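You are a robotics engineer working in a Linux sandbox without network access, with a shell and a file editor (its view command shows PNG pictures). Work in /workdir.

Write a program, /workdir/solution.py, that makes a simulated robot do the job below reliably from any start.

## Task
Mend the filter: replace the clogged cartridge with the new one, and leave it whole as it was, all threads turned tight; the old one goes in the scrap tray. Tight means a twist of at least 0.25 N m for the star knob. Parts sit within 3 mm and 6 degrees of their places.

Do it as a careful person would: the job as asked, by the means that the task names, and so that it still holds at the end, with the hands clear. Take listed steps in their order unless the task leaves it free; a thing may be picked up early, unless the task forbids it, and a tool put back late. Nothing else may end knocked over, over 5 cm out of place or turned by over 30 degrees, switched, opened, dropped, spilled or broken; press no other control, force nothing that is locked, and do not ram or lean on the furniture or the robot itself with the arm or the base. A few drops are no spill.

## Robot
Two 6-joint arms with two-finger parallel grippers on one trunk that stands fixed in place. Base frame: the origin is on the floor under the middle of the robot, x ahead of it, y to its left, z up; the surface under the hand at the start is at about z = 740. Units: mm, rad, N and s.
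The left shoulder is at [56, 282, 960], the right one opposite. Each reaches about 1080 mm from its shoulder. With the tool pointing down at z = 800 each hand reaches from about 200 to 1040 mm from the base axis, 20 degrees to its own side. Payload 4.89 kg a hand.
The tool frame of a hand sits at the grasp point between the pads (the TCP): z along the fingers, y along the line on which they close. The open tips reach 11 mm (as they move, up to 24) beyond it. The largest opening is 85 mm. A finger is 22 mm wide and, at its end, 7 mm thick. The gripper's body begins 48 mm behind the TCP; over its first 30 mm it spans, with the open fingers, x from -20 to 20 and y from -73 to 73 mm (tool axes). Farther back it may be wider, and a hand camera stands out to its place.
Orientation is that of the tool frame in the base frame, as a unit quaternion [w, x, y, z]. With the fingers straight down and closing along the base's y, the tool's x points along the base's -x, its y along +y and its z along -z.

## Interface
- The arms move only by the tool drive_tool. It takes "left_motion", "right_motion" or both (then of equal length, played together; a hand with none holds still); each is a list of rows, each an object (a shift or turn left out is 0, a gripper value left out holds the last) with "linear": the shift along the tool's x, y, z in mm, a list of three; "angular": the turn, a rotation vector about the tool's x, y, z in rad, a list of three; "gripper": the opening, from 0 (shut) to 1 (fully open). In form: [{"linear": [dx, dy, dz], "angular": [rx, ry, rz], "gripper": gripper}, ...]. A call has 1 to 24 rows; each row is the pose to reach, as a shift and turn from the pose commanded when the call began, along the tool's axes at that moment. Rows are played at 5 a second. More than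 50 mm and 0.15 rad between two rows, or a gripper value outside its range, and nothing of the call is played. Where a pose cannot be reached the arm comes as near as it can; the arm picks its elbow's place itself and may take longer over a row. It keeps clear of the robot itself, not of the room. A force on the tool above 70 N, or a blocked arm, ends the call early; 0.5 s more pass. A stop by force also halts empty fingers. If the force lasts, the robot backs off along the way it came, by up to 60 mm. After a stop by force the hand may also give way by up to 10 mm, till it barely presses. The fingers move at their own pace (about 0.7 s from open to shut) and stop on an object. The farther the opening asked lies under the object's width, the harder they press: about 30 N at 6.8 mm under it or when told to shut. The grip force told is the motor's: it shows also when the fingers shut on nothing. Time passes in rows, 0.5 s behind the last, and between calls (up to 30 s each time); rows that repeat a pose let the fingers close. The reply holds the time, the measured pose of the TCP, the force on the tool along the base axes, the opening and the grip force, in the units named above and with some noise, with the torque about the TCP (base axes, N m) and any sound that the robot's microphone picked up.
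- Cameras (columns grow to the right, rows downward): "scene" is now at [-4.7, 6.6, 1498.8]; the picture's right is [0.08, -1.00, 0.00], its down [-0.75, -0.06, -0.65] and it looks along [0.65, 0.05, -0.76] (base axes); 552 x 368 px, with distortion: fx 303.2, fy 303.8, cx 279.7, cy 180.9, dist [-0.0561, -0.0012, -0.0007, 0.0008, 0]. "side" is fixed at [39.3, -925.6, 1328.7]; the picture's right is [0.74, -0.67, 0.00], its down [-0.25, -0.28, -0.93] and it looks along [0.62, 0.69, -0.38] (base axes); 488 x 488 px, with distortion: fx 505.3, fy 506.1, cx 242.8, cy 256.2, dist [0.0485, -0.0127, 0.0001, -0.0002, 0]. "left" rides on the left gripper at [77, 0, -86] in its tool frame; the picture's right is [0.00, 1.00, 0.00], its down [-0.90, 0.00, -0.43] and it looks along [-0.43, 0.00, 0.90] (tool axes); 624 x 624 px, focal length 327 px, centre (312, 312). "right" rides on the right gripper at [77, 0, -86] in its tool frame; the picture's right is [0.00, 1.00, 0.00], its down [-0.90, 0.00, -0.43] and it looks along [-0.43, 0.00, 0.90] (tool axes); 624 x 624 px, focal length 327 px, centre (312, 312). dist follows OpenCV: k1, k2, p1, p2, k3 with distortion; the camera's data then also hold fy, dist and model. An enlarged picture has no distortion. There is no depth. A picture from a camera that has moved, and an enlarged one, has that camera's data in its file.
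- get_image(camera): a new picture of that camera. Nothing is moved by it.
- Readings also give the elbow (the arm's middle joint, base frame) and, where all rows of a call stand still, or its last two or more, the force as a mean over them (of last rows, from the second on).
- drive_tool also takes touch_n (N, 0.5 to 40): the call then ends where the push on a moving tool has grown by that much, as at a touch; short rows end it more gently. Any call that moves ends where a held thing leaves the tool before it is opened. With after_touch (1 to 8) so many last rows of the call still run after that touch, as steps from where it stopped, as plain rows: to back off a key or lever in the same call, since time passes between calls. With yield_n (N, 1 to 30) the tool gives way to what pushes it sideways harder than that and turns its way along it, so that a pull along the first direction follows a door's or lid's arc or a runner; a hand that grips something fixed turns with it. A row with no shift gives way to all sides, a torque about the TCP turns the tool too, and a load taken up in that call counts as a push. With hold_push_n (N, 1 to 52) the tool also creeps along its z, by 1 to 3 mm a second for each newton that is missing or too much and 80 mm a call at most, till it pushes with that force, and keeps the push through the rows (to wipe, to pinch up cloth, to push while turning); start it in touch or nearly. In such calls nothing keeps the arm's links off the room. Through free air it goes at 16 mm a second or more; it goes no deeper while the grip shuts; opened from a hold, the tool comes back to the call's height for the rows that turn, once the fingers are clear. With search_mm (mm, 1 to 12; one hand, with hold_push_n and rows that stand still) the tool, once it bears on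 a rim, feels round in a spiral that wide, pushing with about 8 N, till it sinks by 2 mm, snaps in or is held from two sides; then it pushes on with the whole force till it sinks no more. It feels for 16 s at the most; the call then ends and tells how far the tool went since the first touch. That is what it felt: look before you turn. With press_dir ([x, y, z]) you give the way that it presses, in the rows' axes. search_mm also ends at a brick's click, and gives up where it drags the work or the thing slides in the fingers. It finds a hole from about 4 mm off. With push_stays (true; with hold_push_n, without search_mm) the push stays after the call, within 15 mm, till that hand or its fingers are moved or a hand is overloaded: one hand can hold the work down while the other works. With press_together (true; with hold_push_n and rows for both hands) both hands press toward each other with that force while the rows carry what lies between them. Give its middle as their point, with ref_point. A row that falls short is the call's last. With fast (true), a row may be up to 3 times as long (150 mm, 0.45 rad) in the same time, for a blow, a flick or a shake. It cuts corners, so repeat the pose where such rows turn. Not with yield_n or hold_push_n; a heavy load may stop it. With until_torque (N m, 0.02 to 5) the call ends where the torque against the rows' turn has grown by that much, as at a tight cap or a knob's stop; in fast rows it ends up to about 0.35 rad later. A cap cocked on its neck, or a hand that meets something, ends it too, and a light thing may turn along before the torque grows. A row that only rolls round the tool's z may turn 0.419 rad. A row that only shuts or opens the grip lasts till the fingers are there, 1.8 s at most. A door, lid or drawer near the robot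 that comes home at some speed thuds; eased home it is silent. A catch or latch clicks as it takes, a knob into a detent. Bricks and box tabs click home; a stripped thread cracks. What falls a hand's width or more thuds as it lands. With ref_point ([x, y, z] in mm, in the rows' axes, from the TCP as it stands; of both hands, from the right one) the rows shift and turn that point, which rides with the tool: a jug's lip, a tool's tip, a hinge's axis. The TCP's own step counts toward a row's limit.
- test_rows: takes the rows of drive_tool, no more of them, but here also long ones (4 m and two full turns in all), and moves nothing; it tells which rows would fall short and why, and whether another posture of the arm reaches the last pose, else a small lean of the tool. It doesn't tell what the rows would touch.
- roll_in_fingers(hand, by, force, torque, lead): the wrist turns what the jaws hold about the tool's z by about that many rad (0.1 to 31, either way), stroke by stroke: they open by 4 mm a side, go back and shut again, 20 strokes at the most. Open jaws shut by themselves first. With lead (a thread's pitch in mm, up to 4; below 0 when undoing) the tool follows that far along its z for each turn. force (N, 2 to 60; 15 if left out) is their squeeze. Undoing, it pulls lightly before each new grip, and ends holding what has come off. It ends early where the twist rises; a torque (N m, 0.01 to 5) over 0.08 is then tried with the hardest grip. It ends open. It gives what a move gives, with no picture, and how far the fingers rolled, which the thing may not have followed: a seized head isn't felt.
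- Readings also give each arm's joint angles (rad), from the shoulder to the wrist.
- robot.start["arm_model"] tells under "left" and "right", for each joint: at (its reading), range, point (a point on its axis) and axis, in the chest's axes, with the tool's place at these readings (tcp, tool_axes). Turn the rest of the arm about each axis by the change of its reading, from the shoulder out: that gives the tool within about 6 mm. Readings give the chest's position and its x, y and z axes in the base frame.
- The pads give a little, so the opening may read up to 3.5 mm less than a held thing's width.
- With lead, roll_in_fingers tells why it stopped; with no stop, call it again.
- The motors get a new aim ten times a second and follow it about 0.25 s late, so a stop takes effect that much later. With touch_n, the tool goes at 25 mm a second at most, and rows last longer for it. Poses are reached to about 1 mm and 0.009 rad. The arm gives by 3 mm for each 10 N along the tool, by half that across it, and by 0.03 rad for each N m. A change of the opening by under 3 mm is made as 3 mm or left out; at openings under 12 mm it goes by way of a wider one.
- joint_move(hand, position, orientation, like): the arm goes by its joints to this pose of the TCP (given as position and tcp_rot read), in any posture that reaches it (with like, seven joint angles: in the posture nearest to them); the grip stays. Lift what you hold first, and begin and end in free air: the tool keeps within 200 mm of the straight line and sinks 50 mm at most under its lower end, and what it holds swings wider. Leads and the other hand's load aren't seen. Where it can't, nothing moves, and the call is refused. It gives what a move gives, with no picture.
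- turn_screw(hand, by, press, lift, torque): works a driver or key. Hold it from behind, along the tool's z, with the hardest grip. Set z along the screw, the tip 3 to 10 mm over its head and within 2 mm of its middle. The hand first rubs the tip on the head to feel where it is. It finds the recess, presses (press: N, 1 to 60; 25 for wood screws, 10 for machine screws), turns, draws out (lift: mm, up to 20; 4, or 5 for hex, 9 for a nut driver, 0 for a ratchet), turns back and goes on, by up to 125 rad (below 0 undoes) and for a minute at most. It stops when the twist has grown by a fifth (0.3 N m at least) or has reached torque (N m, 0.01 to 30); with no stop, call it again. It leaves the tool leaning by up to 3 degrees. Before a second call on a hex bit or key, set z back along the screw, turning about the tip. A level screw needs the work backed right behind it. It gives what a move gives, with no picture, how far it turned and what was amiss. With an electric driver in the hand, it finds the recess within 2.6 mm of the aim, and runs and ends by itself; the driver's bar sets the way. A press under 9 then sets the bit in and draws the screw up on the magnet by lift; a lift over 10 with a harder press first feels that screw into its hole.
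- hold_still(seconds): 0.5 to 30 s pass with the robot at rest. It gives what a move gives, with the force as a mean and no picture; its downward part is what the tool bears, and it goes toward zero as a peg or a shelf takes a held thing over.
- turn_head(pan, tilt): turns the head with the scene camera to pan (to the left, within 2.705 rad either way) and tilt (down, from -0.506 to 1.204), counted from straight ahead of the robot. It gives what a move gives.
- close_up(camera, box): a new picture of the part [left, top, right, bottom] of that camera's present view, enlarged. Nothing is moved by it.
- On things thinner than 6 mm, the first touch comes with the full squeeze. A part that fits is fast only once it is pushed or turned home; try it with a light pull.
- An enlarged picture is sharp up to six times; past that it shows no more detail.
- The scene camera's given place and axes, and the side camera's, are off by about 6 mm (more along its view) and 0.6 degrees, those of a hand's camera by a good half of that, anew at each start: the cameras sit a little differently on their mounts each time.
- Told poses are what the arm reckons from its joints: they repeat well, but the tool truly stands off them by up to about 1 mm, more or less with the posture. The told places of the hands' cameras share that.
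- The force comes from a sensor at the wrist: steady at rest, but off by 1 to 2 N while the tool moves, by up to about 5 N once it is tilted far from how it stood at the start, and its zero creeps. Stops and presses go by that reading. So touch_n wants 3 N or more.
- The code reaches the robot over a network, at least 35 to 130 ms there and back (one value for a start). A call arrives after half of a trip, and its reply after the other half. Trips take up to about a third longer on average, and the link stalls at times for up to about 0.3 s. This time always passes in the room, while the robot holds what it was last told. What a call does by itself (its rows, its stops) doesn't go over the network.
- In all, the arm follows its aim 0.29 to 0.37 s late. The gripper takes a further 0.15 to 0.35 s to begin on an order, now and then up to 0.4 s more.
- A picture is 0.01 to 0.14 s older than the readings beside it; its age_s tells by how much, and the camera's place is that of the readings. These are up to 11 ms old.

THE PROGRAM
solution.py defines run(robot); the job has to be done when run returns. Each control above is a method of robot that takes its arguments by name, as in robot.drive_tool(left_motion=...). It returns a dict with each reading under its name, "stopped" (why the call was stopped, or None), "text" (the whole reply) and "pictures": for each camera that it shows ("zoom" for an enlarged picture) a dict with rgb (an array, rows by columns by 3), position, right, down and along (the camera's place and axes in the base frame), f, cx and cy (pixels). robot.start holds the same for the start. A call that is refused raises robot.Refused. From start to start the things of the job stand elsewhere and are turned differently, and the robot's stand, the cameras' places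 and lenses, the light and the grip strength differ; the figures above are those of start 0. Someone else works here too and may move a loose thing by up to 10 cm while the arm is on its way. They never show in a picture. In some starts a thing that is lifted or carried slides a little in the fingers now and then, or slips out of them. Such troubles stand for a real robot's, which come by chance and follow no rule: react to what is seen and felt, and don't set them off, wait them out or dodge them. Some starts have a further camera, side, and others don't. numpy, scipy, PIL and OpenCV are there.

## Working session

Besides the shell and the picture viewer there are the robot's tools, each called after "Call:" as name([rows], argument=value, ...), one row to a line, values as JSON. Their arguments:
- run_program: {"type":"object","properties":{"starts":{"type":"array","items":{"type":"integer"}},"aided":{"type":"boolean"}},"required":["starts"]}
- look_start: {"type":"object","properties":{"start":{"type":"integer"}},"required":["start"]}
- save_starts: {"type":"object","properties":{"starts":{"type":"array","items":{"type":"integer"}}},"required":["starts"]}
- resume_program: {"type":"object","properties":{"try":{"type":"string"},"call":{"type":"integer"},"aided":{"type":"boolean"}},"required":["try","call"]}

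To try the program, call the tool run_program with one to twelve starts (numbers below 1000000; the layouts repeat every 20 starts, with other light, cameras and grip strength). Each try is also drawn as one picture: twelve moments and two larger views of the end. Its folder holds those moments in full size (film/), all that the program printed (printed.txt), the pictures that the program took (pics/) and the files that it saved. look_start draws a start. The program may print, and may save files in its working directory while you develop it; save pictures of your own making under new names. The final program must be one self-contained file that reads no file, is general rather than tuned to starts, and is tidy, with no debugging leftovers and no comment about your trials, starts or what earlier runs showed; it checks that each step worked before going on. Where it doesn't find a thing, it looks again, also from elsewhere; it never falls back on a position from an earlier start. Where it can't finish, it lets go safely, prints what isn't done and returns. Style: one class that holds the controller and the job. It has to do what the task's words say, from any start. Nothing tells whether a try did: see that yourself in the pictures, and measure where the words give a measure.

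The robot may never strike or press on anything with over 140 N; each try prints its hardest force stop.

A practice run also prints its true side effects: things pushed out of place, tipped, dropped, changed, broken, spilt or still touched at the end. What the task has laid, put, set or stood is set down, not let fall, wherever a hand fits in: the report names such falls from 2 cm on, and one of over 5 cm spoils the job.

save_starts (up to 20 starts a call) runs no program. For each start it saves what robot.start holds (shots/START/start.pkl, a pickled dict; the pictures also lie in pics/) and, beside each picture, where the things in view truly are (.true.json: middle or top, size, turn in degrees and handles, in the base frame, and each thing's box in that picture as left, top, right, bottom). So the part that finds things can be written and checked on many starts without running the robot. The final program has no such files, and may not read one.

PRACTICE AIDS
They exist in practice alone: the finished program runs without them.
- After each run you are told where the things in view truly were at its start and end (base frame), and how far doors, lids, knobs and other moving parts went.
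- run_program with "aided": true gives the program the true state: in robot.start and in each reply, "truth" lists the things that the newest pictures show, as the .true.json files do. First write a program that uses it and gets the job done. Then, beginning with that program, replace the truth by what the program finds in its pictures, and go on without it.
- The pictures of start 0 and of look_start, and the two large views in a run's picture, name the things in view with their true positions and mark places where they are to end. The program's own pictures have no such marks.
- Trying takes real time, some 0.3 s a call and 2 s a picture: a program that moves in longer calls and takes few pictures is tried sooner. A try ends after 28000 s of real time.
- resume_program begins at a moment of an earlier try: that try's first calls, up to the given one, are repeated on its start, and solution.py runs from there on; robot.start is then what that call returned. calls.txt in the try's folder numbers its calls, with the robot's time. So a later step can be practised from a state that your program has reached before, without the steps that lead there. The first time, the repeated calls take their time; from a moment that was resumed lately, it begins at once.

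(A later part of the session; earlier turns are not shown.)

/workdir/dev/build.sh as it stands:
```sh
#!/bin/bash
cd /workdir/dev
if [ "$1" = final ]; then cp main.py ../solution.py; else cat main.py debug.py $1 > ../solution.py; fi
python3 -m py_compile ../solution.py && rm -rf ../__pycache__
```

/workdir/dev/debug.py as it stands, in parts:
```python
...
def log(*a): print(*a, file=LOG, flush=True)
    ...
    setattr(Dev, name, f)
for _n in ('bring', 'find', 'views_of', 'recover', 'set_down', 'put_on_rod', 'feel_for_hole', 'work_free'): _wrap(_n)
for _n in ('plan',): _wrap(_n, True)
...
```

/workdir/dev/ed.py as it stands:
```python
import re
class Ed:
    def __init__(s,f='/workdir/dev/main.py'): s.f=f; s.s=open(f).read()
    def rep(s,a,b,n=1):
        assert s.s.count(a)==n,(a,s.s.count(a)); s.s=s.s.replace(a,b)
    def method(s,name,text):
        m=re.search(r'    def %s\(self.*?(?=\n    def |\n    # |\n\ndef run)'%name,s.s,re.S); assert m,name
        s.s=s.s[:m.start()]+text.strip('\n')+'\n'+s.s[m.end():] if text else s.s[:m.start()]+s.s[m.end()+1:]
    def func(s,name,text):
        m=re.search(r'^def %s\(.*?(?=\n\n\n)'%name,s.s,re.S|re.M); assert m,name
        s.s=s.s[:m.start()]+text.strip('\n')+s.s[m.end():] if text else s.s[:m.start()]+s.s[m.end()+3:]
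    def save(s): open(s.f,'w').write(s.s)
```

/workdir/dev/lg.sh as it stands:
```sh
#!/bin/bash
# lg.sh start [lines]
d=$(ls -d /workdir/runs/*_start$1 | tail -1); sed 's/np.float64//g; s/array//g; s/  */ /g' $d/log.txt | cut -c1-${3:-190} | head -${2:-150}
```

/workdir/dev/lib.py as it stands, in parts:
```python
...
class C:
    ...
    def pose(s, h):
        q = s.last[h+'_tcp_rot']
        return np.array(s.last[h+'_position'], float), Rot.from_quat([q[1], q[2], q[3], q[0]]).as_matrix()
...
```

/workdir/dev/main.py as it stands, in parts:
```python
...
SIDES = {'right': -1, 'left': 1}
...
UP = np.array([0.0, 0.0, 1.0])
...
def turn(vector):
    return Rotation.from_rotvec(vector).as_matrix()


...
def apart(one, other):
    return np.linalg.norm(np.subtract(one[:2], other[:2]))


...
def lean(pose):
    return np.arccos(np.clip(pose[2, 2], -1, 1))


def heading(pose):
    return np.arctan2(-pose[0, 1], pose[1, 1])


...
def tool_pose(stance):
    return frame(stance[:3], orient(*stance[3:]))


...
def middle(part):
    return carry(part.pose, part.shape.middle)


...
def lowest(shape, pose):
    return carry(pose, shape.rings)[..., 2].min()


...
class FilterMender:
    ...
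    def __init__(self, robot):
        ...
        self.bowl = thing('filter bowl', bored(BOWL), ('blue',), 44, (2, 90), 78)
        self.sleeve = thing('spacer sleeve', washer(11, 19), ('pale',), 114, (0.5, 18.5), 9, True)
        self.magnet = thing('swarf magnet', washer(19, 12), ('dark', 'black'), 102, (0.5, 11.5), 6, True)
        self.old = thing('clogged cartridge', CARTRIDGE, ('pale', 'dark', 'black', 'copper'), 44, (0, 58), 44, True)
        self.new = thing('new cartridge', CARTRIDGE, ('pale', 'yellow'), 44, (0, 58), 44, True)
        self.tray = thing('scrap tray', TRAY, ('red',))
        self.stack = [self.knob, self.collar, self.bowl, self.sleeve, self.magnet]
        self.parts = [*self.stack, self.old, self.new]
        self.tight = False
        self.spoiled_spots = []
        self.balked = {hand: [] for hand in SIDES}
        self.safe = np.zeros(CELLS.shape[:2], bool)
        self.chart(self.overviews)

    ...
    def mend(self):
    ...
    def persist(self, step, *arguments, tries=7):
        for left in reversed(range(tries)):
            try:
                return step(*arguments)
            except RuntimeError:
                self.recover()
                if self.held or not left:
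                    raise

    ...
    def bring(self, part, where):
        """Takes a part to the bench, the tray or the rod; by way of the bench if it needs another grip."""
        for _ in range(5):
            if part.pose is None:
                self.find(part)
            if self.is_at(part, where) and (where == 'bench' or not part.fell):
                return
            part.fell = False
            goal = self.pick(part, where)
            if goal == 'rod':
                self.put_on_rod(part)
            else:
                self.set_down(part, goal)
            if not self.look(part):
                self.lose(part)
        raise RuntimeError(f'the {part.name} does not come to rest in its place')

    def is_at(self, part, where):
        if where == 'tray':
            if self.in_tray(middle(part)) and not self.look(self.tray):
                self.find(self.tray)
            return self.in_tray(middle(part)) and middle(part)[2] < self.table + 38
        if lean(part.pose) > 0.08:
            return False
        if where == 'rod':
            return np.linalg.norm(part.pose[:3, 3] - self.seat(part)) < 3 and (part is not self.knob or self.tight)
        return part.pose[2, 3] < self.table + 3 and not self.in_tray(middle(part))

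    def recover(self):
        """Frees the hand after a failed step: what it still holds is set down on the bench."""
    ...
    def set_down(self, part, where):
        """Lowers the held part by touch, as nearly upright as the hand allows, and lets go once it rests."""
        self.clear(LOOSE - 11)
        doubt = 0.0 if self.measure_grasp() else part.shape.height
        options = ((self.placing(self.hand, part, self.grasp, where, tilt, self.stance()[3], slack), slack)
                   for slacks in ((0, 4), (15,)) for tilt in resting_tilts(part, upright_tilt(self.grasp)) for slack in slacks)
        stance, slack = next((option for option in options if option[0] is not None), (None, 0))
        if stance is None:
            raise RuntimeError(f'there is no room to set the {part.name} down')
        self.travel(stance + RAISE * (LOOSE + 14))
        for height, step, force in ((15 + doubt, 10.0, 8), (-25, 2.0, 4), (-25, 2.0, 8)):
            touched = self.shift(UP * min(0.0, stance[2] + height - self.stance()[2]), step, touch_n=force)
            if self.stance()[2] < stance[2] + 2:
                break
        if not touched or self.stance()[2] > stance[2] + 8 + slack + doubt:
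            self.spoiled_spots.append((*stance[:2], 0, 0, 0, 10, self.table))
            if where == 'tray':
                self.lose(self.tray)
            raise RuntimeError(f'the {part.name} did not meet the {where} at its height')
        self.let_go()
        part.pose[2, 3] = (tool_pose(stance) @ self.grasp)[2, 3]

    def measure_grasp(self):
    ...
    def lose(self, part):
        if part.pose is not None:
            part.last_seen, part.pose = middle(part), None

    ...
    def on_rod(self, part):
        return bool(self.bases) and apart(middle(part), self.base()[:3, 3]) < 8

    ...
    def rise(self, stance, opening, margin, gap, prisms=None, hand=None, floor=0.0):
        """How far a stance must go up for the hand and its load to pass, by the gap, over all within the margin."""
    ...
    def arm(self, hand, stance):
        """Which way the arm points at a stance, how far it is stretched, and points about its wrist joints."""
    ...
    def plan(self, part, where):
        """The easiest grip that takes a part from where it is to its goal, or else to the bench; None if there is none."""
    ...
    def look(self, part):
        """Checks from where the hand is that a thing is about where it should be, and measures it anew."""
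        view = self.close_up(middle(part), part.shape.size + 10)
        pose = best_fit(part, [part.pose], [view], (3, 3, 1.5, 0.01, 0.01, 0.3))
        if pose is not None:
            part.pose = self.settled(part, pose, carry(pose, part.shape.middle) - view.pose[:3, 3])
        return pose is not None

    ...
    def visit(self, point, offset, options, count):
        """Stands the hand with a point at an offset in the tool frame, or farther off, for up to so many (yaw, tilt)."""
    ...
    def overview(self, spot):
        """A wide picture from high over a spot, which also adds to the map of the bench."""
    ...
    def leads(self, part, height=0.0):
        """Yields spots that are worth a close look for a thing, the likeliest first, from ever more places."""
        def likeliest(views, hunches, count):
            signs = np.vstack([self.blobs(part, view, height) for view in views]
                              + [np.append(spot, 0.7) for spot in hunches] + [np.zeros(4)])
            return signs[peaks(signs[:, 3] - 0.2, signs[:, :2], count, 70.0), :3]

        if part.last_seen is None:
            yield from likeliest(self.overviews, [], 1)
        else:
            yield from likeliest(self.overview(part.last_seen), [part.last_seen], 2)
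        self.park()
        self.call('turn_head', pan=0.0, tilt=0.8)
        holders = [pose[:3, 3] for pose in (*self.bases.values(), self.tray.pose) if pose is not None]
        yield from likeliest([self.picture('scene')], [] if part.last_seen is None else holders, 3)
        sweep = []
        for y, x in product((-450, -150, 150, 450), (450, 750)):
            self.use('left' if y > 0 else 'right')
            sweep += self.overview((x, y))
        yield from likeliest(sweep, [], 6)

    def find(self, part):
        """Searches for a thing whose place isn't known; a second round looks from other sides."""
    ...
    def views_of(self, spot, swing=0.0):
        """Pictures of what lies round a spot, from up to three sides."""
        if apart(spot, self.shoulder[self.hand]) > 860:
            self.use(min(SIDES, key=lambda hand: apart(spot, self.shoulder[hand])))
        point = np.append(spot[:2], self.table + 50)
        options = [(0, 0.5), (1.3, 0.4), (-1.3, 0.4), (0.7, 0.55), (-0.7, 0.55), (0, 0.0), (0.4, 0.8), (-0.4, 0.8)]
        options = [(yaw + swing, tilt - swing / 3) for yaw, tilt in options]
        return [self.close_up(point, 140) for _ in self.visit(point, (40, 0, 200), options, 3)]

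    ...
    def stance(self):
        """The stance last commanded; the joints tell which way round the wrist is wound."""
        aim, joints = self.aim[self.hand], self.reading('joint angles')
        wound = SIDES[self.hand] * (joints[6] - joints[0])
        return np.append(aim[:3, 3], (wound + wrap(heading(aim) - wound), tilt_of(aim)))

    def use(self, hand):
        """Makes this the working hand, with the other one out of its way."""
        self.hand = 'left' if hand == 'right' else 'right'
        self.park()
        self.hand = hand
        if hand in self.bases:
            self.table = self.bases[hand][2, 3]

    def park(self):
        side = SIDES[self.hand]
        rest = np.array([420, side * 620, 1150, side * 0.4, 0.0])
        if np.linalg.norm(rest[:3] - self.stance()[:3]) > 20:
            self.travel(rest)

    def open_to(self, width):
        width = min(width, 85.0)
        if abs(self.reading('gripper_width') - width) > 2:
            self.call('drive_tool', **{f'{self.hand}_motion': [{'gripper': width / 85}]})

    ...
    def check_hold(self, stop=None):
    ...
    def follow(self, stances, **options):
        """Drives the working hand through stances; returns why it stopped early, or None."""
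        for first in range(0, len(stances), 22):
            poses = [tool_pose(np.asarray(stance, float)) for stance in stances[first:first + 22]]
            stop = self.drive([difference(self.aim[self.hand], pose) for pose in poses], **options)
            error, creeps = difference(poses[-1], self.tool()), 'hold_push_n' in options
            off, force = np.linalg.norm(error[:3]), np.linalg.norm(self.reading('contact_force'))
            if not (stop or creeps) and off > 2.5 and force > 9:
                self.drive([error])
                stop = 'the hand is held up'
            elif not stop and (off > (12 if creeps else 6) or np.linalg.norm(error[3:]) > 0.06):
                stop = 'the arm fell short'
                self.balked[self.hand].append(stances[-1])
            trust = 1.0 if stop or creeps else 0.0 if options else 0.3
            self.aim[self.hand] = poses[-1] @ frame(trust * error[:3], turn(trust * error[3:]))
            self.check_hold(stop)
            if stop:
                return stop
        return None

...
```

Call:
run_program(starts=[0,4,5,14,17,2,6,7,9,16], aided=true)

```text
start 0: the program ran to its end; ended at 952 s after 262 calls; force stops 0; side effects: of knob on the floor; picture: runs/024_start0/film.png
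truly, at the start (base frame, mm): new cartridge middle [509.0, -194.0, 769.0], turned -63.0 degrees; filter bowl middle [690.0, -50.0, 837.0], turned -90.0 degrees; sealing collar middle [690.0, -50.0, 894.0], turned -90.0 degrees; star knob middle [690.0, -50.0, 911.0], turned -90.0 degrees; scrap top [720.0, 230.0, 744.0], turned -90.0 degrees; scrap tray middle [720.0, 230.0, 755.0], turned -90.0 degrees
truly, at the end (base frame, mm): new cartridge middle [509.0, -194.0, 769.0], turned -63.0 degrees; filter bowl middle [690.0, -50.0, 837.0], turned -90.0 degrees; sealing collar middle [690.0, -50.0, 894.0], turned -90.0 degrees; star knob middle [-329.0, -626.0, 15.0], turned -62.0 degrees; scrap top [720.0, 230.0, 744.0], turned -90.0 degrees
Stopped: the star knob cannot be found. Not done: take off the star knob; take off the sealing collar; take off the filter bowl; take off the spacer sleeve; take off the swarf magnet; put the clogged cartridge in the scrap tray; fit the new cartridge; fit the swarf magnet; fit the spacer sleeve; fit the filter bowl; fit the sealing collar; fit the star knob.

start 4: the program ran to its end; ended at 1059 s after 359 calls; force stops 0; side effects: of magnet on the floor; picture: runs/024_start4/film.png
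truly, at the start (base frame, mm): new cartridge middle [527.0, -139.0, 769.0], turned 143.0 degrees; filter bowl middle [640.0, 0.0, 837.0], turned -90.0 degrees; sealing collar middle [640.0, 0.0, 894.0], turned -90.0 degrees; star knob middle [640.0, 0.0, 911.0], turned -90.0 degrees; scrap top [670.0, 280.0, 744.0], turned -90.0 degrees; scrap tray middle [670.0, 280.0, 755.0], turned -90.0 degrees; leaflet middle [802.0, -367.0, 873.0], turned -99.0 degrees
truly, at the end (base frame, mm): new cartridge middle [525.0, -131.0, 769.0], turned 146.0 degrees; spacer sleeve middle [347.0, 184.0, 749.0], turned -97.0 degrees; filter bowl middle [806.0, 8.0, 793.0], turned -81.0 degrees; sealing collar middle [517.0, 120.0, 744.0], turned -84.0 degrees; star knob middle [485.0, -9.0, 753.0], turned -23.0 degrees; clogged cartridge middle [640.0, -1.0, 813.0], turned -90.0 degrees; scrap top [670.0, 280.0, 744.0], turned -90.0 degrees
Stopped: the swarf magnet cannot be found. Not done: take off the swarf magnet; put the clogged cartridge in the scrap tray; fit the new cartridge; fit the swarf magnet; fit the spacer sleeve; fit the filter bowl; fit the sealing collar; fit the star knob.

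start 5: the program ran to its end; ended at 912 s after 306 calls; force stops 0; side effects: none; picture: runs/024_start5/film.png
truly, at the start (base frame, mm): new cartridge middle [805.0, -36.0, 769.0], turned -149.0 degrees; filter bowl middle [790.0, -150.0, 837.0], turned -90.0 degrees; sealing collar middle [790.0, -150.0, 894.0], turned -90.0 degrees; star knob middle [790.0, -150.0, 911.0], turned -90.0 degrees; scrap top [820.0, 130.0, 744.0], turned -90.0 degrees
truly, at the end (base frame, mm): new cartridge middle [790.0, -150.0, 813.0], turned -156.0 degrees; filter bowl middle [791.0, -150.0, 837.0], turned -91.0 degrees; sealing collar middle [790.0, -150.0, 894.0], turned -93.0 degrees; star knob middle [790.0, -150.0, 911.0], turned 58.0 degrees; clogged cartridge middle [820.0, 131.0, 773.0], turned -75.0 degrees; scrap top [820.0, 130.0, 744.0], turned -90.0 degrees
The filter is mended.

start 14: the program ran to its end; ended at 1042 s after 343 calls; force stops 0; side effects: of washer on the floor; picture: runs/024_start14/film.png
truly, at the start (base frame, mm): new cartridge middle [556.0, -29.0, 769.0], turned -138.0 degrees; filter bowl middle [740.0, 0.0, 837.0], turned -90.0 degrees; sealing collar middle [740.0, 0.0, 894.0], turned -90.0 degrees; star knob middle [740.0, 0.0, 911.0], turned -90.0 degrees; scrap top [770.0, 280.0, 744.0], turned -90.0 degrees
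truly, at the end (base frame, mm): new cartridge middle [556.0, -29.0, 769.0], turned -138.0 degrees; filter bowl middle [740.0, 0.0, 837.0], turned -90.0 degrees; sealing collar middle [426.0, -2051.0, 4.0], turned 60.0 degrees; star knob middle [595.0, 105.0, 753.0], turned -18.0 degrees; scrap top [770.0, 280.0, 744.0], turned -90.0 degrees
Stopped: the sealing collar cannot be found. Not done: take off the sealing collar; take off the filter bowl; take off the spacer sleeve; take off the swarf magnet; put the clogged cartridge in the scrap tray; fit the new cartridge; fit the swarf magnet; fit the spacer sleeve; fit the filter bowl; fit the sealing collar; fit the star knob.

start 17: the program ran to its end; ended at 1040 s after 331 calls; force stops 0; side effects: none; picture: runs/024_start17/film.png
truly, at the start (base frame, mm): new cartridge middle [717.0, -173.0, 769.0], turned -96.0 degrees; filter bowl middle [790.0, 0.0, 837.0], turned -90.0 degrees; sealing collar middle [790.0, 0.0, 894.0], turned -90.0 degrees; star knob middle [790.0, 0.0, 911.0], turned -90.0 degrees; scrap top [820.0, 280.0, 744.0], turned -90.0 degrees
truly, at the end (base frame, mm): new cartridge middle [790.0, 0.0, 813.0], turned -86.0 degrees; filter bowl middle [791.0, 0.0, 837.0], turned -125.0 degrees; sealing collar middle [790.0, 0.0, 894.0], turned -88.0 degrees; star knob middle [790.0, 0.0, 911.0], turned 44.0 degrees; clogged cartridge middle [820.0, 280.0, 773.0], turned -76.0 degrees; scrap top [820.0, 280.0, 744.0], turned -90.0 degrees
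The filter is mended.

start 2: the program ran to its end; ended at 953 s after 302 calls; force stops 0; side effects: none; picture: runs/024_start2/film.png
truly, at the start (base frame, mm): new cartridge middle [925.0, -77.0, 769.0], turned -92.0 degrees; filter bowl middle [790.0, -100.0, 837.0], turned -90.0 degrees; sealing collar middle [790.0, -100.0, 894.0], turned -90.0 degrees; star knob middle [790.0, -100.0, 911.0], turned -90.0 degrees; scrap top [820.0, 180.0, 744.0], turned -90.0 degrees
truly, at the end (base frame, mm): new cartridge middle [790.0, -100.0, 813.0], turned -77.0 degrees; filter bowl middle [790.0, -100.0, 837.0], turned -64.0 degrees; sealing collar middle [790.0, -100.0, 894.0], turned -91.0 degrees; star knob middle [790.0, -100.0, 911.0], turned 55.0 degrees; clogged cartridge middle [821.0, 180.0, 773.0], turned -74.0 degrees; scrap top [820.0, 180.0, 744.0], turned -90.0 degrees
The filter is mended.

start 6: the program ran to its end; ended at 635 s after 190 calls; force stops 0; side effects: none; picture: runs/024_start6/film.png
truly, at the start (base frame, mm): new cartridge middle [715.0, -296.0, 769.0], turned -88.0 degrees; filter bowl middle [690.0, -100.0, 837.0], turned -90.0 degrees; sealing collar middle [690.0, -100.0, 894.0], turned -90.0 degrees; star knob middle [690.0, -100.0, 911.0], turned -90.0 degrees; scrap top [720.0, 180.0, 744.0], turned -90.0 degrees
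truly, at the end (base frame, mm): new cartridge middle [738.0, -356.0, 769.0], turned -80.0 degrees; swarf magnet middle [690.0, -100.0, 848.0], turned -90.0 degrees; spacer sleeve middle [690.0, -100.0, 863.0], turned -90.0 degrees; filter bowl middle [686.0, -340.0, 769.0], turned -36.0 degrees; sealing collar middle [566.0, 25.0, 744.0], turned -76.0 degrees; star knob middle [533.0, -104.0, 753.0], turned -22.0 degrees; clogged cartridge middle [690.0, -100.0, 813.0], turned -90.0 degrees; scrap top [720.0, 180.0, 744.0], turned -90.0 degrees
Stopped: the fingers met something at the filter bowl. Not done: take off the filter bowl; take off the spacer sleeve; take off the swarf magnet; put the clogged cartridge in the scrap tray; fit the new cartridge; fit the swarf magnet; fit the spacer sleeve; fit the filter bowl; fit the sealing collar; fit the star knob.

start 7: the program ran to its end; ended at 1140 s after 404 calls; force stops 0; side effects: none; picture: runs/024_start7/film.png
truly, at the start (base frame, mm): new cartridge middle [549.0, -330.0, 769.0], turned -154.0 degrees; filter bowl middle [640.0, -100.0, 837.0], turned -90.0 degrees; sealing collar middle [640.0, -100.0, 894.0], turned -90.0 degrees; star knob middle [640.0, -100.0, 911.0], turned -90.0 degrees; scrap top [670.0, 180.0, 744.0], turned -90.0 degrees; leaflet middle [827.0, -415.0, 873.0], turned -107.0 degrees
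truly, at the end (base frame, mm): new cartridge middle [640.0, -100.0, 813.0], turned -131.0 degrees; filter bowl middle [640.0, -101.0, 837.0], turned -119.0 degrees; sealing collar middle [640.0, -101.0, 894.0], turned -72.0 degrees; star knob middle [640.0, -100.0, 911.0], turned -164.0 degrees; clogged cartridge middle [670.0, 180.0, 773.0], turned -64.0 degrees; scrap top [670.0, 180.0, 744.0], turned -90.0 degrees
The filter is mended.

start 9: the program ran to its end; ended at 994 s after 334 calls; force stops 0; side effects: none; picture: runs/024_start9/film.png
truly, at the start (base frame, mm): new cartridge middle [651.0, -167.0, 769.0], turned 59.0 degrees; filter bowl middle [640.0, -50.0, 837.0], turned -90.0 degrees; sealing collar middle [640.0, -50.0, 894.0], turned -90.0 degrees; star knob middle [640.0, -50.0, 911.0], turned -90.0 degrees; scrap top [670.0, 230.0, 744.0], turned -90.0 degrees; leaflet middle [872.0, -338.0, 873.0], turned -93.0 degrees; scrap tray middle [670.0, 230.0, 755.0], turned -90.0 degrees
truly, at the end (base frame, mm): new cartridge middle [641.0, -50.0, 813.0], turned 67.0 degrees; filter bowl middle [640.0, -51.0, 837.0], turned -40.0 degrees; sealing collar middle [640.0, -50.0, 894.0], turned -87.0 degrees; star knob middle [640.0, -50.0, 911.0], turned 117.0 degrees; clogged cartridge middle [670.0, 229.0, 773.0], turned -89.0 degrees; scrap top [670.0, 230.0, 744.0], turned -90.0 degrees
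The filter is mended.

start 16: the program ran to its end; ended at 988 s after 301 calls; force stops 0; side effects: none; picture: runs/024_start16/film.png
truly, at the start (base frame, mm): new cartridge middle [680.0, -250.0, 769.0], turned 93.0 degrees; filter bowl middle [740.0, -50.0, 837.0], turned -90.0 degrees; sealing collar middle [740.0, -50.0, 894.0], turned -90.0 degrees; star knob middle [740.0, -50.0, 911.0], turned -90.0 degrees; scrap top [770.0, 230.0, 744.0], turned -90.0 degrees; scrap tray middle [770.0, 230.0, 755.0], turned -90.0 degrees
truly, at the end (base frame, mm): new cartridge middle [740.0, -50.0, 813.0], turned 108.0 degrees; filter bowl middle [740.0, -50.0, 837.0], turned -101.0 degrees; sealing collar middle [740.0, -50.0, 894.0], turned -88.0 degrees; star knob middle [740.0, -50.0, 911.0], turned 42.0 degrees; clogged cartridge middle [772.0, 231.0, 773.0], turned -72.0 degrees; scrap top [770.0, 230.0, 744.0], turned -90.0 degrees
The filter is mended.
```

```bash
cd /workdir/dev; cat > rc.sh <<'E'
#!/bin/bash
# rc.sh start [lines] : the recovery parts of a log
/workdir/dev/lg.sh $1 900 ${3:-165} | awk '/DROP |FAIL|work_free/{f=1} /^bring/{if(last!=$2$3$4 && last!="")f=0; last=$2$3$4} f' | grep -v -E 'touch row|^ recover|^ find|^bring' | head -${2:-30}
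E
chmod +x rc.sh; for k in 0 4 14; do echo "== $k"; ./rc.sh $k 900 | grep -v -E 'NONE|views_of' | head -24; done; echo == 6; ./rc.sh 6 26
```

```text
== 0
 DROP star knob [640.49 -51.4 968.5 1.66 -1. ]
 FAIL set_down the star knob slipped out of the jaws n 67
END t 951.6 calls 262 cpu 214
== 4
 DROP spacer sleeve [559.83 151.49 962.62 -0.23 0.8 ]
 FAIL set_down the spacer sleeve slipped out of the jaws n 113
 fit spacer sleeve 3 OK edges 0.71 fill 0.98 [346.87 182.81 749.52] lean 0.009 err [-0.13 -1.19 0.52] tilt 0 n 143 cpu 4.2
 DROP swarf magnet [ 556.91 -158.66 961.57 0.21 -0.7 ]
 FAIL set_down the swarf magnet slipped out of the jaws n 156
END t 1059.2 calls 359 cpu 165
== 14
 DROP star knob [635.95 76.09 968.65 1.26 0.8 ]
 FAIL set_down the star knob slipped out of the jaws n 68
 fit star knob 3 OK edges 0.57 fill 0.97 [748.95 103.76 755.57] lean 0.907 err [0.95 0.76 0.57] tilt 52 n 78 cpu 10.7
 plan star knob bench -> None cpu 2.7
 work_free star knob t 364.8 n 78 left
 SHORT the arm fell short left [742.9 100.1 801.3 0.69 -0. ] -> [769.12 121.75 801.3 0.69 -0. ] at [769.3 121.6 775.3 0.69 -0. ] joints [0.223, 0.885, 0.0, 1.257, 2.
 fit star knob 3 OK edges 0.50 fill 0.92 [766.49 86.72 755.57] lean 0.905 err [1.49 0.72 0.57] tilt 52 n 95 cpu 10.4
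 plan star knob bench -> None cpu 2.6
 work_free star knob t 419.2 n 95 left
 fit star knob 3 OK edges 0.47 fill 0.87 [782.14 83.94 755.42] lean 0.915 err [1.14 0.94 0.42] tilt 52 n 112 cpu 10.4
 plan star knob bench -> None cpu 3.0
 work_free star knob t 473.9 n 112 left
 fit star knob 3 OK edges 0.49 fill 0.98 [800.19 81.17 755.95] lean 0.916 err [1.19 1.17 0.95] tilt 52 n 128 cpu 9.7
 plan star knob bench -> left [801.7 76.64 776.85 1.89 -0.3 ] 50.8 bench cpu 1.9
 fit star knob 1 OK edges 0.82 fill 0.94 [800.36 82.06 757.73] lean 0.920 err [1.36 2.06 2.73] tilt 52 n 133 cpu 0.1
 set_down star knob bench t 560.3 n 136 left
 fit star knob 1 OK edges 0.82 fill 1.00 [801.22 82.94 877.91] lean 0.925 err [1.22 0.94 2.91] tilt 52 n 138 cpu 0.2
 fit star knob 1 OK edges 0.59 fill 1.00 [598.95 107.25 754.75] lean 0.151 err [2.95 3.25 1.75] tilt 0 n 144 cpu 0.1
 plan star knob bench -> left [598.58 106.26 772.92 1.15 0. ] 56.8 bench cpu 0.1
 fit star knob 1 OK edges 0.66 fill 0.93 [597.02 105.18 755.91] lean 0.123 err [1.02 1.18 2.91] tilt 0 n 147 cpu 0.1
 plan star knob bench -> left [596.6 104.2 772.77 1.16 0. ] 56.8 bench cpu 0.0
 fit star knob 1 OK edges 0.71 fill 0.95 [596.99 105.14 755.57] lean 0.090 err [0.99 1.14 2.57] tilt 0 n 149 cpu 0.1
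 set_down star knob bench t 588.1 n 152 left
 fit star knob 1 OK edges 0.84 fill 0.90 [597.51 103.96 876.15] lean 0.010 err [ 1.51 -0.04 3.15] tilt 1 n 154 cpu 0.2
== 6
 DROP filter bowl [ 645.66 -152.3 1021.34 0.21 -0.7 ]
 FAIL set_down the filter bowl slipped out of the jaws n 99
 views_of [ 668. -344. 793.44] 0.0 t 407.5 n 102 right
 fit filter bowl 3 OK edges 0.52 fill 0.99 [ 685.19 -340.42 769.05] lean 1.572 err [-0.81 -0.42 0.05] tilt 90 n 109 cpu 6.5
 plan filter bowl bench -> right [ 690.12 -333.52 781.92 -2.19 0.45] 84.0 bench cpu 0.2
 fit filter bowl 1 OK edges 0.66 fill 1.00 [ 685.25 -340.15 770.22] lean 1.574 err [-0.75 -0.15 1.22] tilt 90 n 112 cpu 0.1
 FAIL bring the fingers met something at the filter bowl n 114
 views_of [ 676. -348. 793.44] 0.0 t 446.3 n 117 right
 fit filter bowl 3 OK edges 0.55 fill 0.98 [ 685. -340.37 769.53] lean 1.576 err [-1. -0.37 0.53] tilt 90 n 124 cpu 6.8
 plan filter bowl bench -> right [ 689.96 -333.5 781.92 -2.2 0.45] 84.0 bench cpu 0.3
 fit filter bowl 1 OK edges 0.67 fill 1.00 [ 685.36 -339.8 770.16] lean 1.574 err [-0.64 0.2 1.16] tilt 90 n 127 cpu 0.0
 FAIL bring the fingers met something at the filter bowl n 129
 views_of [ 672. -352. 793.44] 0.0 t 484.3 n 132 right
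 fit filter bowl 3 OK edges 0.53 fill 0.99 [ 685.1 -340.34 769.39] lean 1.573 err [-0.9 -0.34 0.39] tilt 90 n 139 cpu 6.3
 plan filter bowl bench -> right [ 690.05 -333.46 781.92 -2.19 0.45] 84.0 bench cpu 0.3
 fit filter bowl 1 OK edges 0.67 fill 0.99 [ 685.15 -339.74 770.49] lean 1.574 err [-0.85 0.26 1.49] tilt 90 n 142 cpu 0.1
 FAIL bring the fingers met something at the filter bowl n 144
 views_of [ 672. -352. 793.44] 0.0 t 521.2 n 147 right
 fit filter bowl 3 OK edges 0.54 fill 0.99 [ 684.96 -340.27 769.5 ] lean 1.573 err [-1.04 -0.27 0.5 ] tilt 90 n 154 cpu 7.2
 plan filter bowl bench -> right [ 689.93 -333.4 781.92 -2.2 0.45] 84.0 bench cpu 0.3
 fit filter bowl 1 OK edges 0.67 fill 1.00 [ 685.37 -339.44 770.07] lean 1.574 err [-0.63 0.56 1.07] tilt 90 n 157 cpu 0.1
 FAIL bring the fingers met something at the filter bowl n 159
 views_of [ 676. -348. 793.44] 0.0 t 560.3 n 162 right
 fit filter bowl 3 OK edges 0.54 fill 0.99 [ 685. -340.38 769.59] lean 1.576 err [-1. -0.38 0.59] tilt 90 n 169 cpu 6.7
 plan filter bowl bench -> right [ 689.96 -333.5 781.92 -2.19 0.45] 84.0 bench cpu 0.3
 fit filter bowl 1 OK edges 0.67 fill 0.99 [ 685.06 -339.83 769.91] lean 1.574 err [-0.94 0.17 0.91] tilt 90 n 172 cpu 0.1
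```

```bash
cd /workdir/dev; cat > p2.py <<'E'
from ed import Ed
e=Ed()
e.rep('''        for _ in range(5):
            if part.pose is None:
                self.find(part)
            if self.is_at''','''        if self.in_doubt:
            self.take_stock()
        for _ in range(5):
            if part.pose is None:
                self.find(part)
            if self.is_at''')
e.rep('''            except RuntimeError:
                self.recover()
''','''            except RuntimeError:
                self.in_doubt = True
                self.recover()
''')
e.rep('''    def is_at(self''','''    def take_stock(self):
        """After a mishap: sees whether the loose things are where they were left, and finds those that aren't."""
        things, options = [self.tray, *self.parts], [(0, 0.3), (1.0, 0.3), (-1.0, 0.3), (0, 0.6), (0, 0.0)]
        for item in things:
            if item.pose is not None and not self.on_rod(item):
                self.use_for(middle(item))
                if not any(self.look(item) for _ in self.visit(middle(item), (20, 0, 80 + item.shape.size), options, 2)):
                    self.lose(item)
        for item in things:
            if item.pose is None:
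                self.find(item)
        self.in_doubt = False

    def is_at(self''')
e.rep('''        if apart(spot, self.shoulder[self.hand]) > 860:
            self.use(min(SIDES, key=lambda hand: apart(spot, self.shoulder[hand])))
''','''        self.use_for(spot)
''')
e.rep('''    def park(self):''','''    def use_for(self, spot):
        """Changes hands if a spot lies far off for the working one."""
        if apart(spot, self.shoulder[self.hand]) > 860 or SIDES[self.hand] * spot[1] < -0.45 * spot[0]:
            self.use(min(SIDES, key=lambda hand: apart(spot, self.shoulder[hand])))

    def park(self):''')
e.rep('''        self.tight = False
        self.spoiled''','''        self.tight, self.in_doubt = False, False
        self.spoiled''')
e.rep('''            self.lose(part)
            raise RuntimeError(f'the fingers met something at the {part.name}')''','''            self.balked[self.hand].append(plan.stance)
            raise RuntimeError(f'the fingers met something at the {part.name}')''')
e.rep('''        part.pose[2, 3] = (tool_pose(stance) @ self.grasp)[2, 3]
''','''        if lean(part.pose) < 0.6:
            part.pose[:3, :3] = turn(UP * heading(part.pose))
        part.pose[2, 3] += lowest(part.shape, tool_pose(stance) @ self.grasp) - lowest(part.shape, part.pose)
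''')
e.rep('''            elif not stop and (off > (12 if creeps else 6) or np.linalg.norm(error[3:]) > 0.06):''','''            elif not (stop or creeps) and (off > 6 or np.linalg.norm(error[3:]) > 0.06):''')
e.rep('''            yield from likeliest(self.overview(part.last_seen), [part.last_seen], 2)''','''            self.use_for(part.last_seen)
            yield from likeliest(self.overview(part.last_seen), [part.last_seen], 2)''')
e.save()
e=Ed('debug.py')
e.rep("'work_free')","'work_free', 'take_stock')")
e.save()
E
python3 p2.py; cat > x_drop.py <<'E'
def experiment(m):
    rng = np.random.default_rng(int(abs(m.robot.start['left_position'][0] * 10 + m.robot.start['right_position'][1] * 70)) + 2)
    todo = list(rng.choice([p.name for p in (m.knob, m.knob, m.bowl, m.sleeve, m.sleeve, m.old, m.new, m.magnet, m.collar)], 3, replace=False)); log('DROPS', todo)
    orig = m.travel
    def travel(goal):
        if m.held and m.held.name in todo:
            name = m.held.name; flat = m.held in (m.magnet, m.collar) if False else name in ('swarf magnet', 'sealing collar')
            for _ in range(30):
                s = m.stance(); mid = s + rng.uniform(0.1, 0.9) * (goal - s); mid[2] = 760
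                mid[3] += rng.uniform(-1.5, 1.5); mid[:2] += rng.uniform(-40, 40, 2)
                mid[4] = rng.uniform(-0.3, 0.3) if flat else rng.choice([-1.1, -0.9, 0.8]) if abs(s[4]) < 0.2 else -0.9
                mid[2] += m.rise(mid, 85, 12., 8.) + rng.uniform(0, 100 if flat else 30)
                if m.arm(m.hand, mid).reaches and mid[2] < (1000 if flat else 860):
                    todo.remove(name); orig(mid); log('  DROP', name, m.stance())
                    m.open_to(85); m.check_hold('left the tool')
        return orig(goal)
    m.travel = travel
    m.mend()
E
./build.sh x_drop.py
```

```text
(no output)
```

Call:
run_program(starts=[0,1,3,4,6,8,10,11,13,14,18,19], aided=true)

```text
start 0: the program ran to its end; ended at 683 s after 260 calls; force stops 0; side effects: none; picture: runs/025_start0/film.png
truly, at the start (base frame, mm): new cartridge middle [509.0, -194.0, 769.0], turned -63.0 degrees; filter bowl middle [690.0, -50.0, 837.0], turned -90.0 degrees; sealing collar middle [690.0, -50.0, 894.0], turned -90.0 degrees; star knob middle [690.0, -50.0, 911.0], turned -90.0 degrees; scrap top [720.0, 230.0, 744.0], turned -90.0 degrees; scrap tray middle [720.0, 230.0, 755.0], turned -90.0 degrees
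truly, at the end (base frame, mm): new cartridge middle [449.0, 41.0, 769.0], turned -82.0 degrees; swarf magnet middle [593.0, 17.0, 746.0], turned -112.0 degrees; spacer sleeve middle [615.0, -112.0, 749.0], turned 88.0 degrees; filter bowl middle [547.0, 200.0, 793.0], turned -73.0 degrees; sealing collar middle [563.0, 71.0, 744.0], turned -85.0 degrees; star knob middle [532.0, -55.0, 753.0], turned -24.0 degrees; clogged cartridge middle [721.0, 229.0, 773.0], turned -90.0 degrees; scrap top [720.0, 230.0, 744.0], turned -90.0 degrees
Stopped: the arm fell short. Not done: fit the new cartridge; fit the swarf magnet; fit the spacer sleeve; fit the filter bowl; fit the sealing collar; fit the star knob.

start 1: the program ran to its end; ended at 1163 s after 420 calls; force stops 0; side effects: none; picture: runs/025_start1/film.png
truly, at the start (base frame, mm): new cartridge middle [704.0, -72.0, 769.0], turned 140.0 degrees; filter bowl middle [790.0, 50.0, 837.0], turned -90.0 degrees; sealing collar middle [790.0, 50.0, 894.0], turned -90.0 degrees; star knob middle [790.0, 50.0, 911.0], turned -90.0 degrees; scrap top [820.0, 330.0, 744.0], turned -90.0 degrees
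truly, at the end (base frame, mm): new cartridge middle [791.0, 50.0, 813.0], turned 142.0 degrees; filter bowl middle [791.0, 50.0, 837.0], turned -20.0 degrees; sealing collar middle [790.0, 50.0, 894.0], turned -93.0 degrees; star knob middle [790.0, 50.0, 911.0], turned -15.0 degrees; clogged cartridge middle [820.0, 331.0, 773.0], turned -77.0 degrees; scrap top [820.0, 330.0, 744.0], turned -90.0 degrees
The filter is mended.

start 3: the program ran to its end; ended at 1264 s after 439 calls; force stops 0; side effects: none; picture: runs/025_start3/film.png
truly, at the start (base frame, mm): new cartridge middle [551.0, 43.0, 769.0], turned 83.0 degrees; filter bowl middle [740.0, 50.0, 837.0], turned -90.0 degrees; sealing collar middle [740.0, 50.0, 894.0], turned -90.0 degrees; star knob middle [740.0, 50.0, 911.0], turned -90.0 degrees; scrap top [770.0, 330.0, 744.0], turned -90.0 degrees; scrap tray middle [770.0, 330.0, 755.0], turned -90.0 degrees
truly, at the end (base frame, mm): new cartridge middle [740.0, 50.0, 813.0], turned 177.0 degrees; filter bowl middle [741.0, 50.0, 837.0], turned -96.0 degrees; sealing collar middle [740.0, 50.0, 894.0], turned -95.0 degrees; star knob middle [740.0, 50.0, 911.0], turned -47.0 degrees; clogged cartridge middle [770.0, 332.0, 773.0], turned -74.0 degrees; scrap top [770.0, 330.0, 744.0], turned -90.0 degrees
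The filter is mended.

start 4: the program ran to its end; ended at 1636 s after 603 calls; force stops 0; side effects: none; picture: runs/025_start4/film.png
truly, at the start (base frame, mm): new cartridge middle [527.0, -139.0, 769.0], turned 143.0 degrees; filter bowl middle [640.0, 0.0, 837.0], turned -90.0 degrees; sealing collar middle [640.0, 0.0, 894.0], turned -90.0 degrees; star knob middle [640.0, 0.0, 911.0], turned -90.0 degrees; scrap top [670.0, 280.0, 744.0], turned -90.0 degrees; scrap tray middle [670.0, 280.0, 755.0], turned -90.0 degrees; leaflet middle [802.0, -367.0, 873.0], turned -99.0 degrees
truly, at the end (base frame, mm): new cartridge middle [641.0, 0.0, 813.0], turned 164.0 degrees; filter bowl middle [640.0, -1.0, 837.0], turned -126.0 degrees; sealing collar middle [640.0, 0.0, 894.0], turned -104.0 degrees; star knob middle [640.0, 0.0, 911.0], turned -139.0 degrees; clogged cartridge middle [669.0, 282.0, 773.0], turned 90.0 degrees; scrap top [670.0, 280.0, 744.0], turned -90.0 degrees
The filter is mended.

start 6: the program ran to its end; ended at 1070 s after 359 calls; force stops 0; side effects: none; picture: runs/025_start6/film.png
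truly, at the start (base frame, mm): new cartridge middle [715.0, -296.0, 769.0], turned -88.0 degrees; filter bowl middle [690.0, -100.0, 837.0], turned -90.0 degrees; sealing collar middle [690.0, -100.0, 894.0], turned -90.0 degrees; star knob middle [690.0, -100.0, 911.0], turned -90.0 degrees; scrap top [720.0, 180.0, 744.0], turned -90.0 degrees
truly, at the end (base frame, mm): new cartridge middle [690.0, -100.0, 813.0], turned -87.0 degrees; filter bowl middle [691.0, -100.0, 837.0], turned 79.0 degrees; sealing collar middle [690.0, -100.0, 894.0], turned -57.0 degrees; star knob middle [690.0, -100.0, 911.0], turned 60.0 degrees; clogged cartridge middle [720.0, 181.0, 773.0], turned -71.0 degrees; scrap top [720.0, 180.0, 744.0], turned -90.0 degrees
The filter is mended.

start 8: the program ran to its end; ended at 1242 s after 432 calls; force stops 0; side effects: none; picture: runs/025_start8/film.png
truly, at the start (base frame, mm): new cartridge middle [643.0, -306.0, 769.0], turned -25.0 degrees; filter bowl middle [690.0, -50.0, 837.0], turned -90.0 degrees; sealing collar middle [690.0, -50.0, 894.0], turned -90.0 degrees; star knob middle [690.0, -50.0, 911.0], turned -90.0 degrees; scrap top [720.0, 230.0, 744.0], turned -90.0 degrees
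truly, at the end (base frame, mm): new cartridge middle [690.0, -50.0, 813.0], turned -98.0 degrees; filter bowl middle [691.0, -50.0, 837.0], turned -90.0 degrees; sealing collar middle [690.0, -50.0, 894.0], turned -89.0 degrees; star knob middle [690.0, -50.0, 911.0], turned 91.0 degrees; clogged cartridge middle [722.0, 231.0, 773.0], turned -69.0 degrees; scrap top [720.0, 230.0, 744.0], turned -90.0 degrees
The filter is mended.

start 10: the program ran to its end; ended at 1317 s after 516 calls; force stops 0; side effects: none; picture: runs/025_start10/film.png
truly, at the start (base frame, mm): new cartridge middle [547.0, -54.0, 769.0], turned -105.0 degrees; filter bowl middle [640.0, 50.0, 837.0], turned -90.0 degrees; sealing collar middle [640.0, 50.0, 894.0], turned -90.0 degrees; star knob middle [640.0, 50.0, 911.0], turned -90.0 degrees; scrap top [670.0, 330.0, 744.0], turned -90.0 degrees; leaflet middle [816.0, -251.0, 873.0], turned -75.0 degrees; scrap tray middle [670.0, 330.0, 755.0], turned -90.0 degrees
truly, at the end (base frame, mm): new cartridge middle [640.0, 50.0, 813.0], turned -107.0 degrees; filter bowl middle [640.0, 50.0, 837.0], turned -95.0 degrees; sealing collar middle [641.0, 50.0, 894.0], turned -90.0 degrees; star knob middle [640.0, 50.0, 911.0], turned -11.0 degrees; clogged cartridge middle [671.0, 330.0, 773.0], turned -14.0 degrees; scrap top [670.0, 330.0, 744.0], turned -90.0 degrees
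The filter is mended.

start 11: the program ran to its end; ended at 1053 s after 357 calls; force stops 0; side effects: none; picture: runs/025_start11/film.png
truly, at the start (base frame, mm): new cartridge middle [558.0, -253.0, 769.0], turned -132.0 degrees; filter bowl middle [690.0, 0.0, 837.0], turned -90.0 degrees; sealing collar middle [690.0, 0.0, 894.0], turned -90.0 degrees; star knob middle [690.0, 0.0, 911.0], turned -90.0 degrees; scrap top [720.0, 280.0, 744.0], turned -90.0 degrees; leaflet middle [835.0, -368.0, 873.0], turned -94.0 degrees
truly, at the end (base frame, mm): new cartridge middle [690.0, 0.0, 813.0], turned -112.0 degrees; filter bowl middle [690.0, -1.0, 837.0], turned -91.0 degrees; sealing collar middle [691.0, 0.0, 894.0], turned -25.0 degrees; star knob middle [690.0, 0.0, 911.0], turned 57.0 degrees; clogged cartridge middle [722.0, 289.0, 773.0], turned -74.0 degrees; scrap top [721.0, 288.0, 744.0], turned -91.0 degrees
The filter is mended.

start 13: the program ran to its end; ended at 1075 s after 361 calls; force stops 0; side effects: none; picture: runs/025_start13/film.png
truly, at the start (base frame, mm): new cartridge middle [792.0, -130.0, 769.0], turned 94.0 degrees; filter bowl middle [740.0, 0.0, 837.0], turned -90.0 degrees; sealing collar middle [740.0, 0.0, 894.0], turned -90.0 degrees; star knob middle [740.0, 0.0, 911.0], turned -90.0 degrees; scrap top [770.0, 280.0, 744.0], turned -90.0 degrees; scrap tray middle [770.0, 280.0, 755.0], turned -90.0 degrees
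truly, at the end (base frame, mm): new cartridge middle [740.0, 0.0, 813.0], turned 103.0 degrees; filter bowl middle [740.0, 0.0, 837.0], turned -90.0 degrees; sealing collar middle [740.0, 0.0, 894.0], turned 32.0 degrees; star knob middle [740.0, 0.0, 911.0], turned 3.0 degrees; clogged cartridge middle [772.0, 280.0, 773.0], turned -76.0 degrees; scrap top [770.0, 280.0, 744.0], turned -90.0 degrees
The filter is mended.

start 14: the program ran to its end; ended at 1246 s after 458 calls; force stops 0; side effects: none; picture: runs/025_start14/film.png
truly, at the start (base frame, mm): new cartridge middle [556.0, -29.0, 769.0], turned -138.0 degrees; filter bowl middle [740.0, 0.0, 837.0], turned -90.0 degrees; sealing collar middle [740.0, 0.0, 894.0], turned -90.0 degrees; star knob middle [740.0, 0.0, 911.0], turned -90.0 degrees; scrap top [770.0, 280.0, 744.0], turned -90.0 degrees
truly, at the end (base frame, mm): new cartridge middle [740.0, 0.0, 813.0], turned -47.0 degrees; filter bowl middle [740.0, 0.0, 837.0], turned -117.0 degrees; sealing collar middle [740.0, 0.0, 894.0], turned -91.0 degrees; star knob middle [740.0, 0.0, 911.0], turned 61.0 degrees; clogged cartridge middle [770.0, 281.0, 773.0], turned 135.0 degrees; scrap top [770.0, 280.0, 744.0], turned -90.0 degrees
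The filter is mended.

start 18: the program ran to its end; ended at 1154 s after 396 calls; force stops 0; side effects: of magnet on the floor; picture: runs/025_start18/film.png
truly, at the start (base frame, mm): new cartridge middle [675.0, -187.0, 769.0], turned 149.0 degrees; filter bowl middle [690.0, -100.0, 837.0], turned -90.0 degrees; sealing collar middle [690.0, -100.0, 894.0], turned -90.0 degrees; star knob middle [690.0, -100.0, 911.0], turned -90.0 degrees; scrap top [720.0, 180.0, 744.0], turned -90.0 degrees
truly, at the end (base frame, mm): new cartridge middle [675.0, -187.0, 769.0], turned 149.0 degrees; spacer sleeve middle [517.0, 24.0, 749.0], turned -73.0 degrees; filter bowl middle [546.0, -250.0, 793.0], turned 106.0 degrees; sealing collar middle [624.0, -13.0, 744.0], turned -99.0 degrees; star knob middle [531.0, -103.0, 753.0], turned -20.0 degrees; clogged cartridge middle [690.0, -99.0, 813.0], turned -89.0 degrees; scrap top [720.0, 180.0, 744.0], turned -90.0 degrees
Stopped: the swarf magnet cannot be found. Not done: take off the swarf magnet; put the clogged cartridge in the scrap tray; fit the new cartridge; fit the swarf magnet; fit the spacer sleeve; fit the filter bowl; fit the sealing collar; fit the star knob.

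start 19: the program ran to its end; ended at 1068 s after 379 calls; force stops 0; side effects: none; picture: runs/025_start19/film.png
truly, at the start (base frame, mm): new cartridge middle [646.0, -39.0, 769.0], turned 141.0 degrees; filter bowl middle [740.0, 50.0, 837.0], turned -90.0 degrees; sealing collar middle [740.0, 50.0, 894.0], turned -90.0 degrees; star knob middle [740.0, 50.0, 911.0], turned -90.0 degrees; scrap top [770.0, 330.0, 744.0], turned -90.0 degrees
truly, at the end (base frame, mm): new cartridge middle [741.0, 50.0, 813.0], turned 144.0 degrees; filter bowl middle [740.0, 50.0, 837.0], turned -109.0 degrees; sealing collar middle [740.0, 50.0, 894.0], turned -93.0 degrees; star knob middle [740.0, 50.0, 911.0], turned 107.0 degrees; clogged cartridge middle [769.0, 334.0, 773.0], turned -76.0 degrees; scrap top [770.0, 330.0, 744.0], turned -90.0 degrees
The filter is mended.
```

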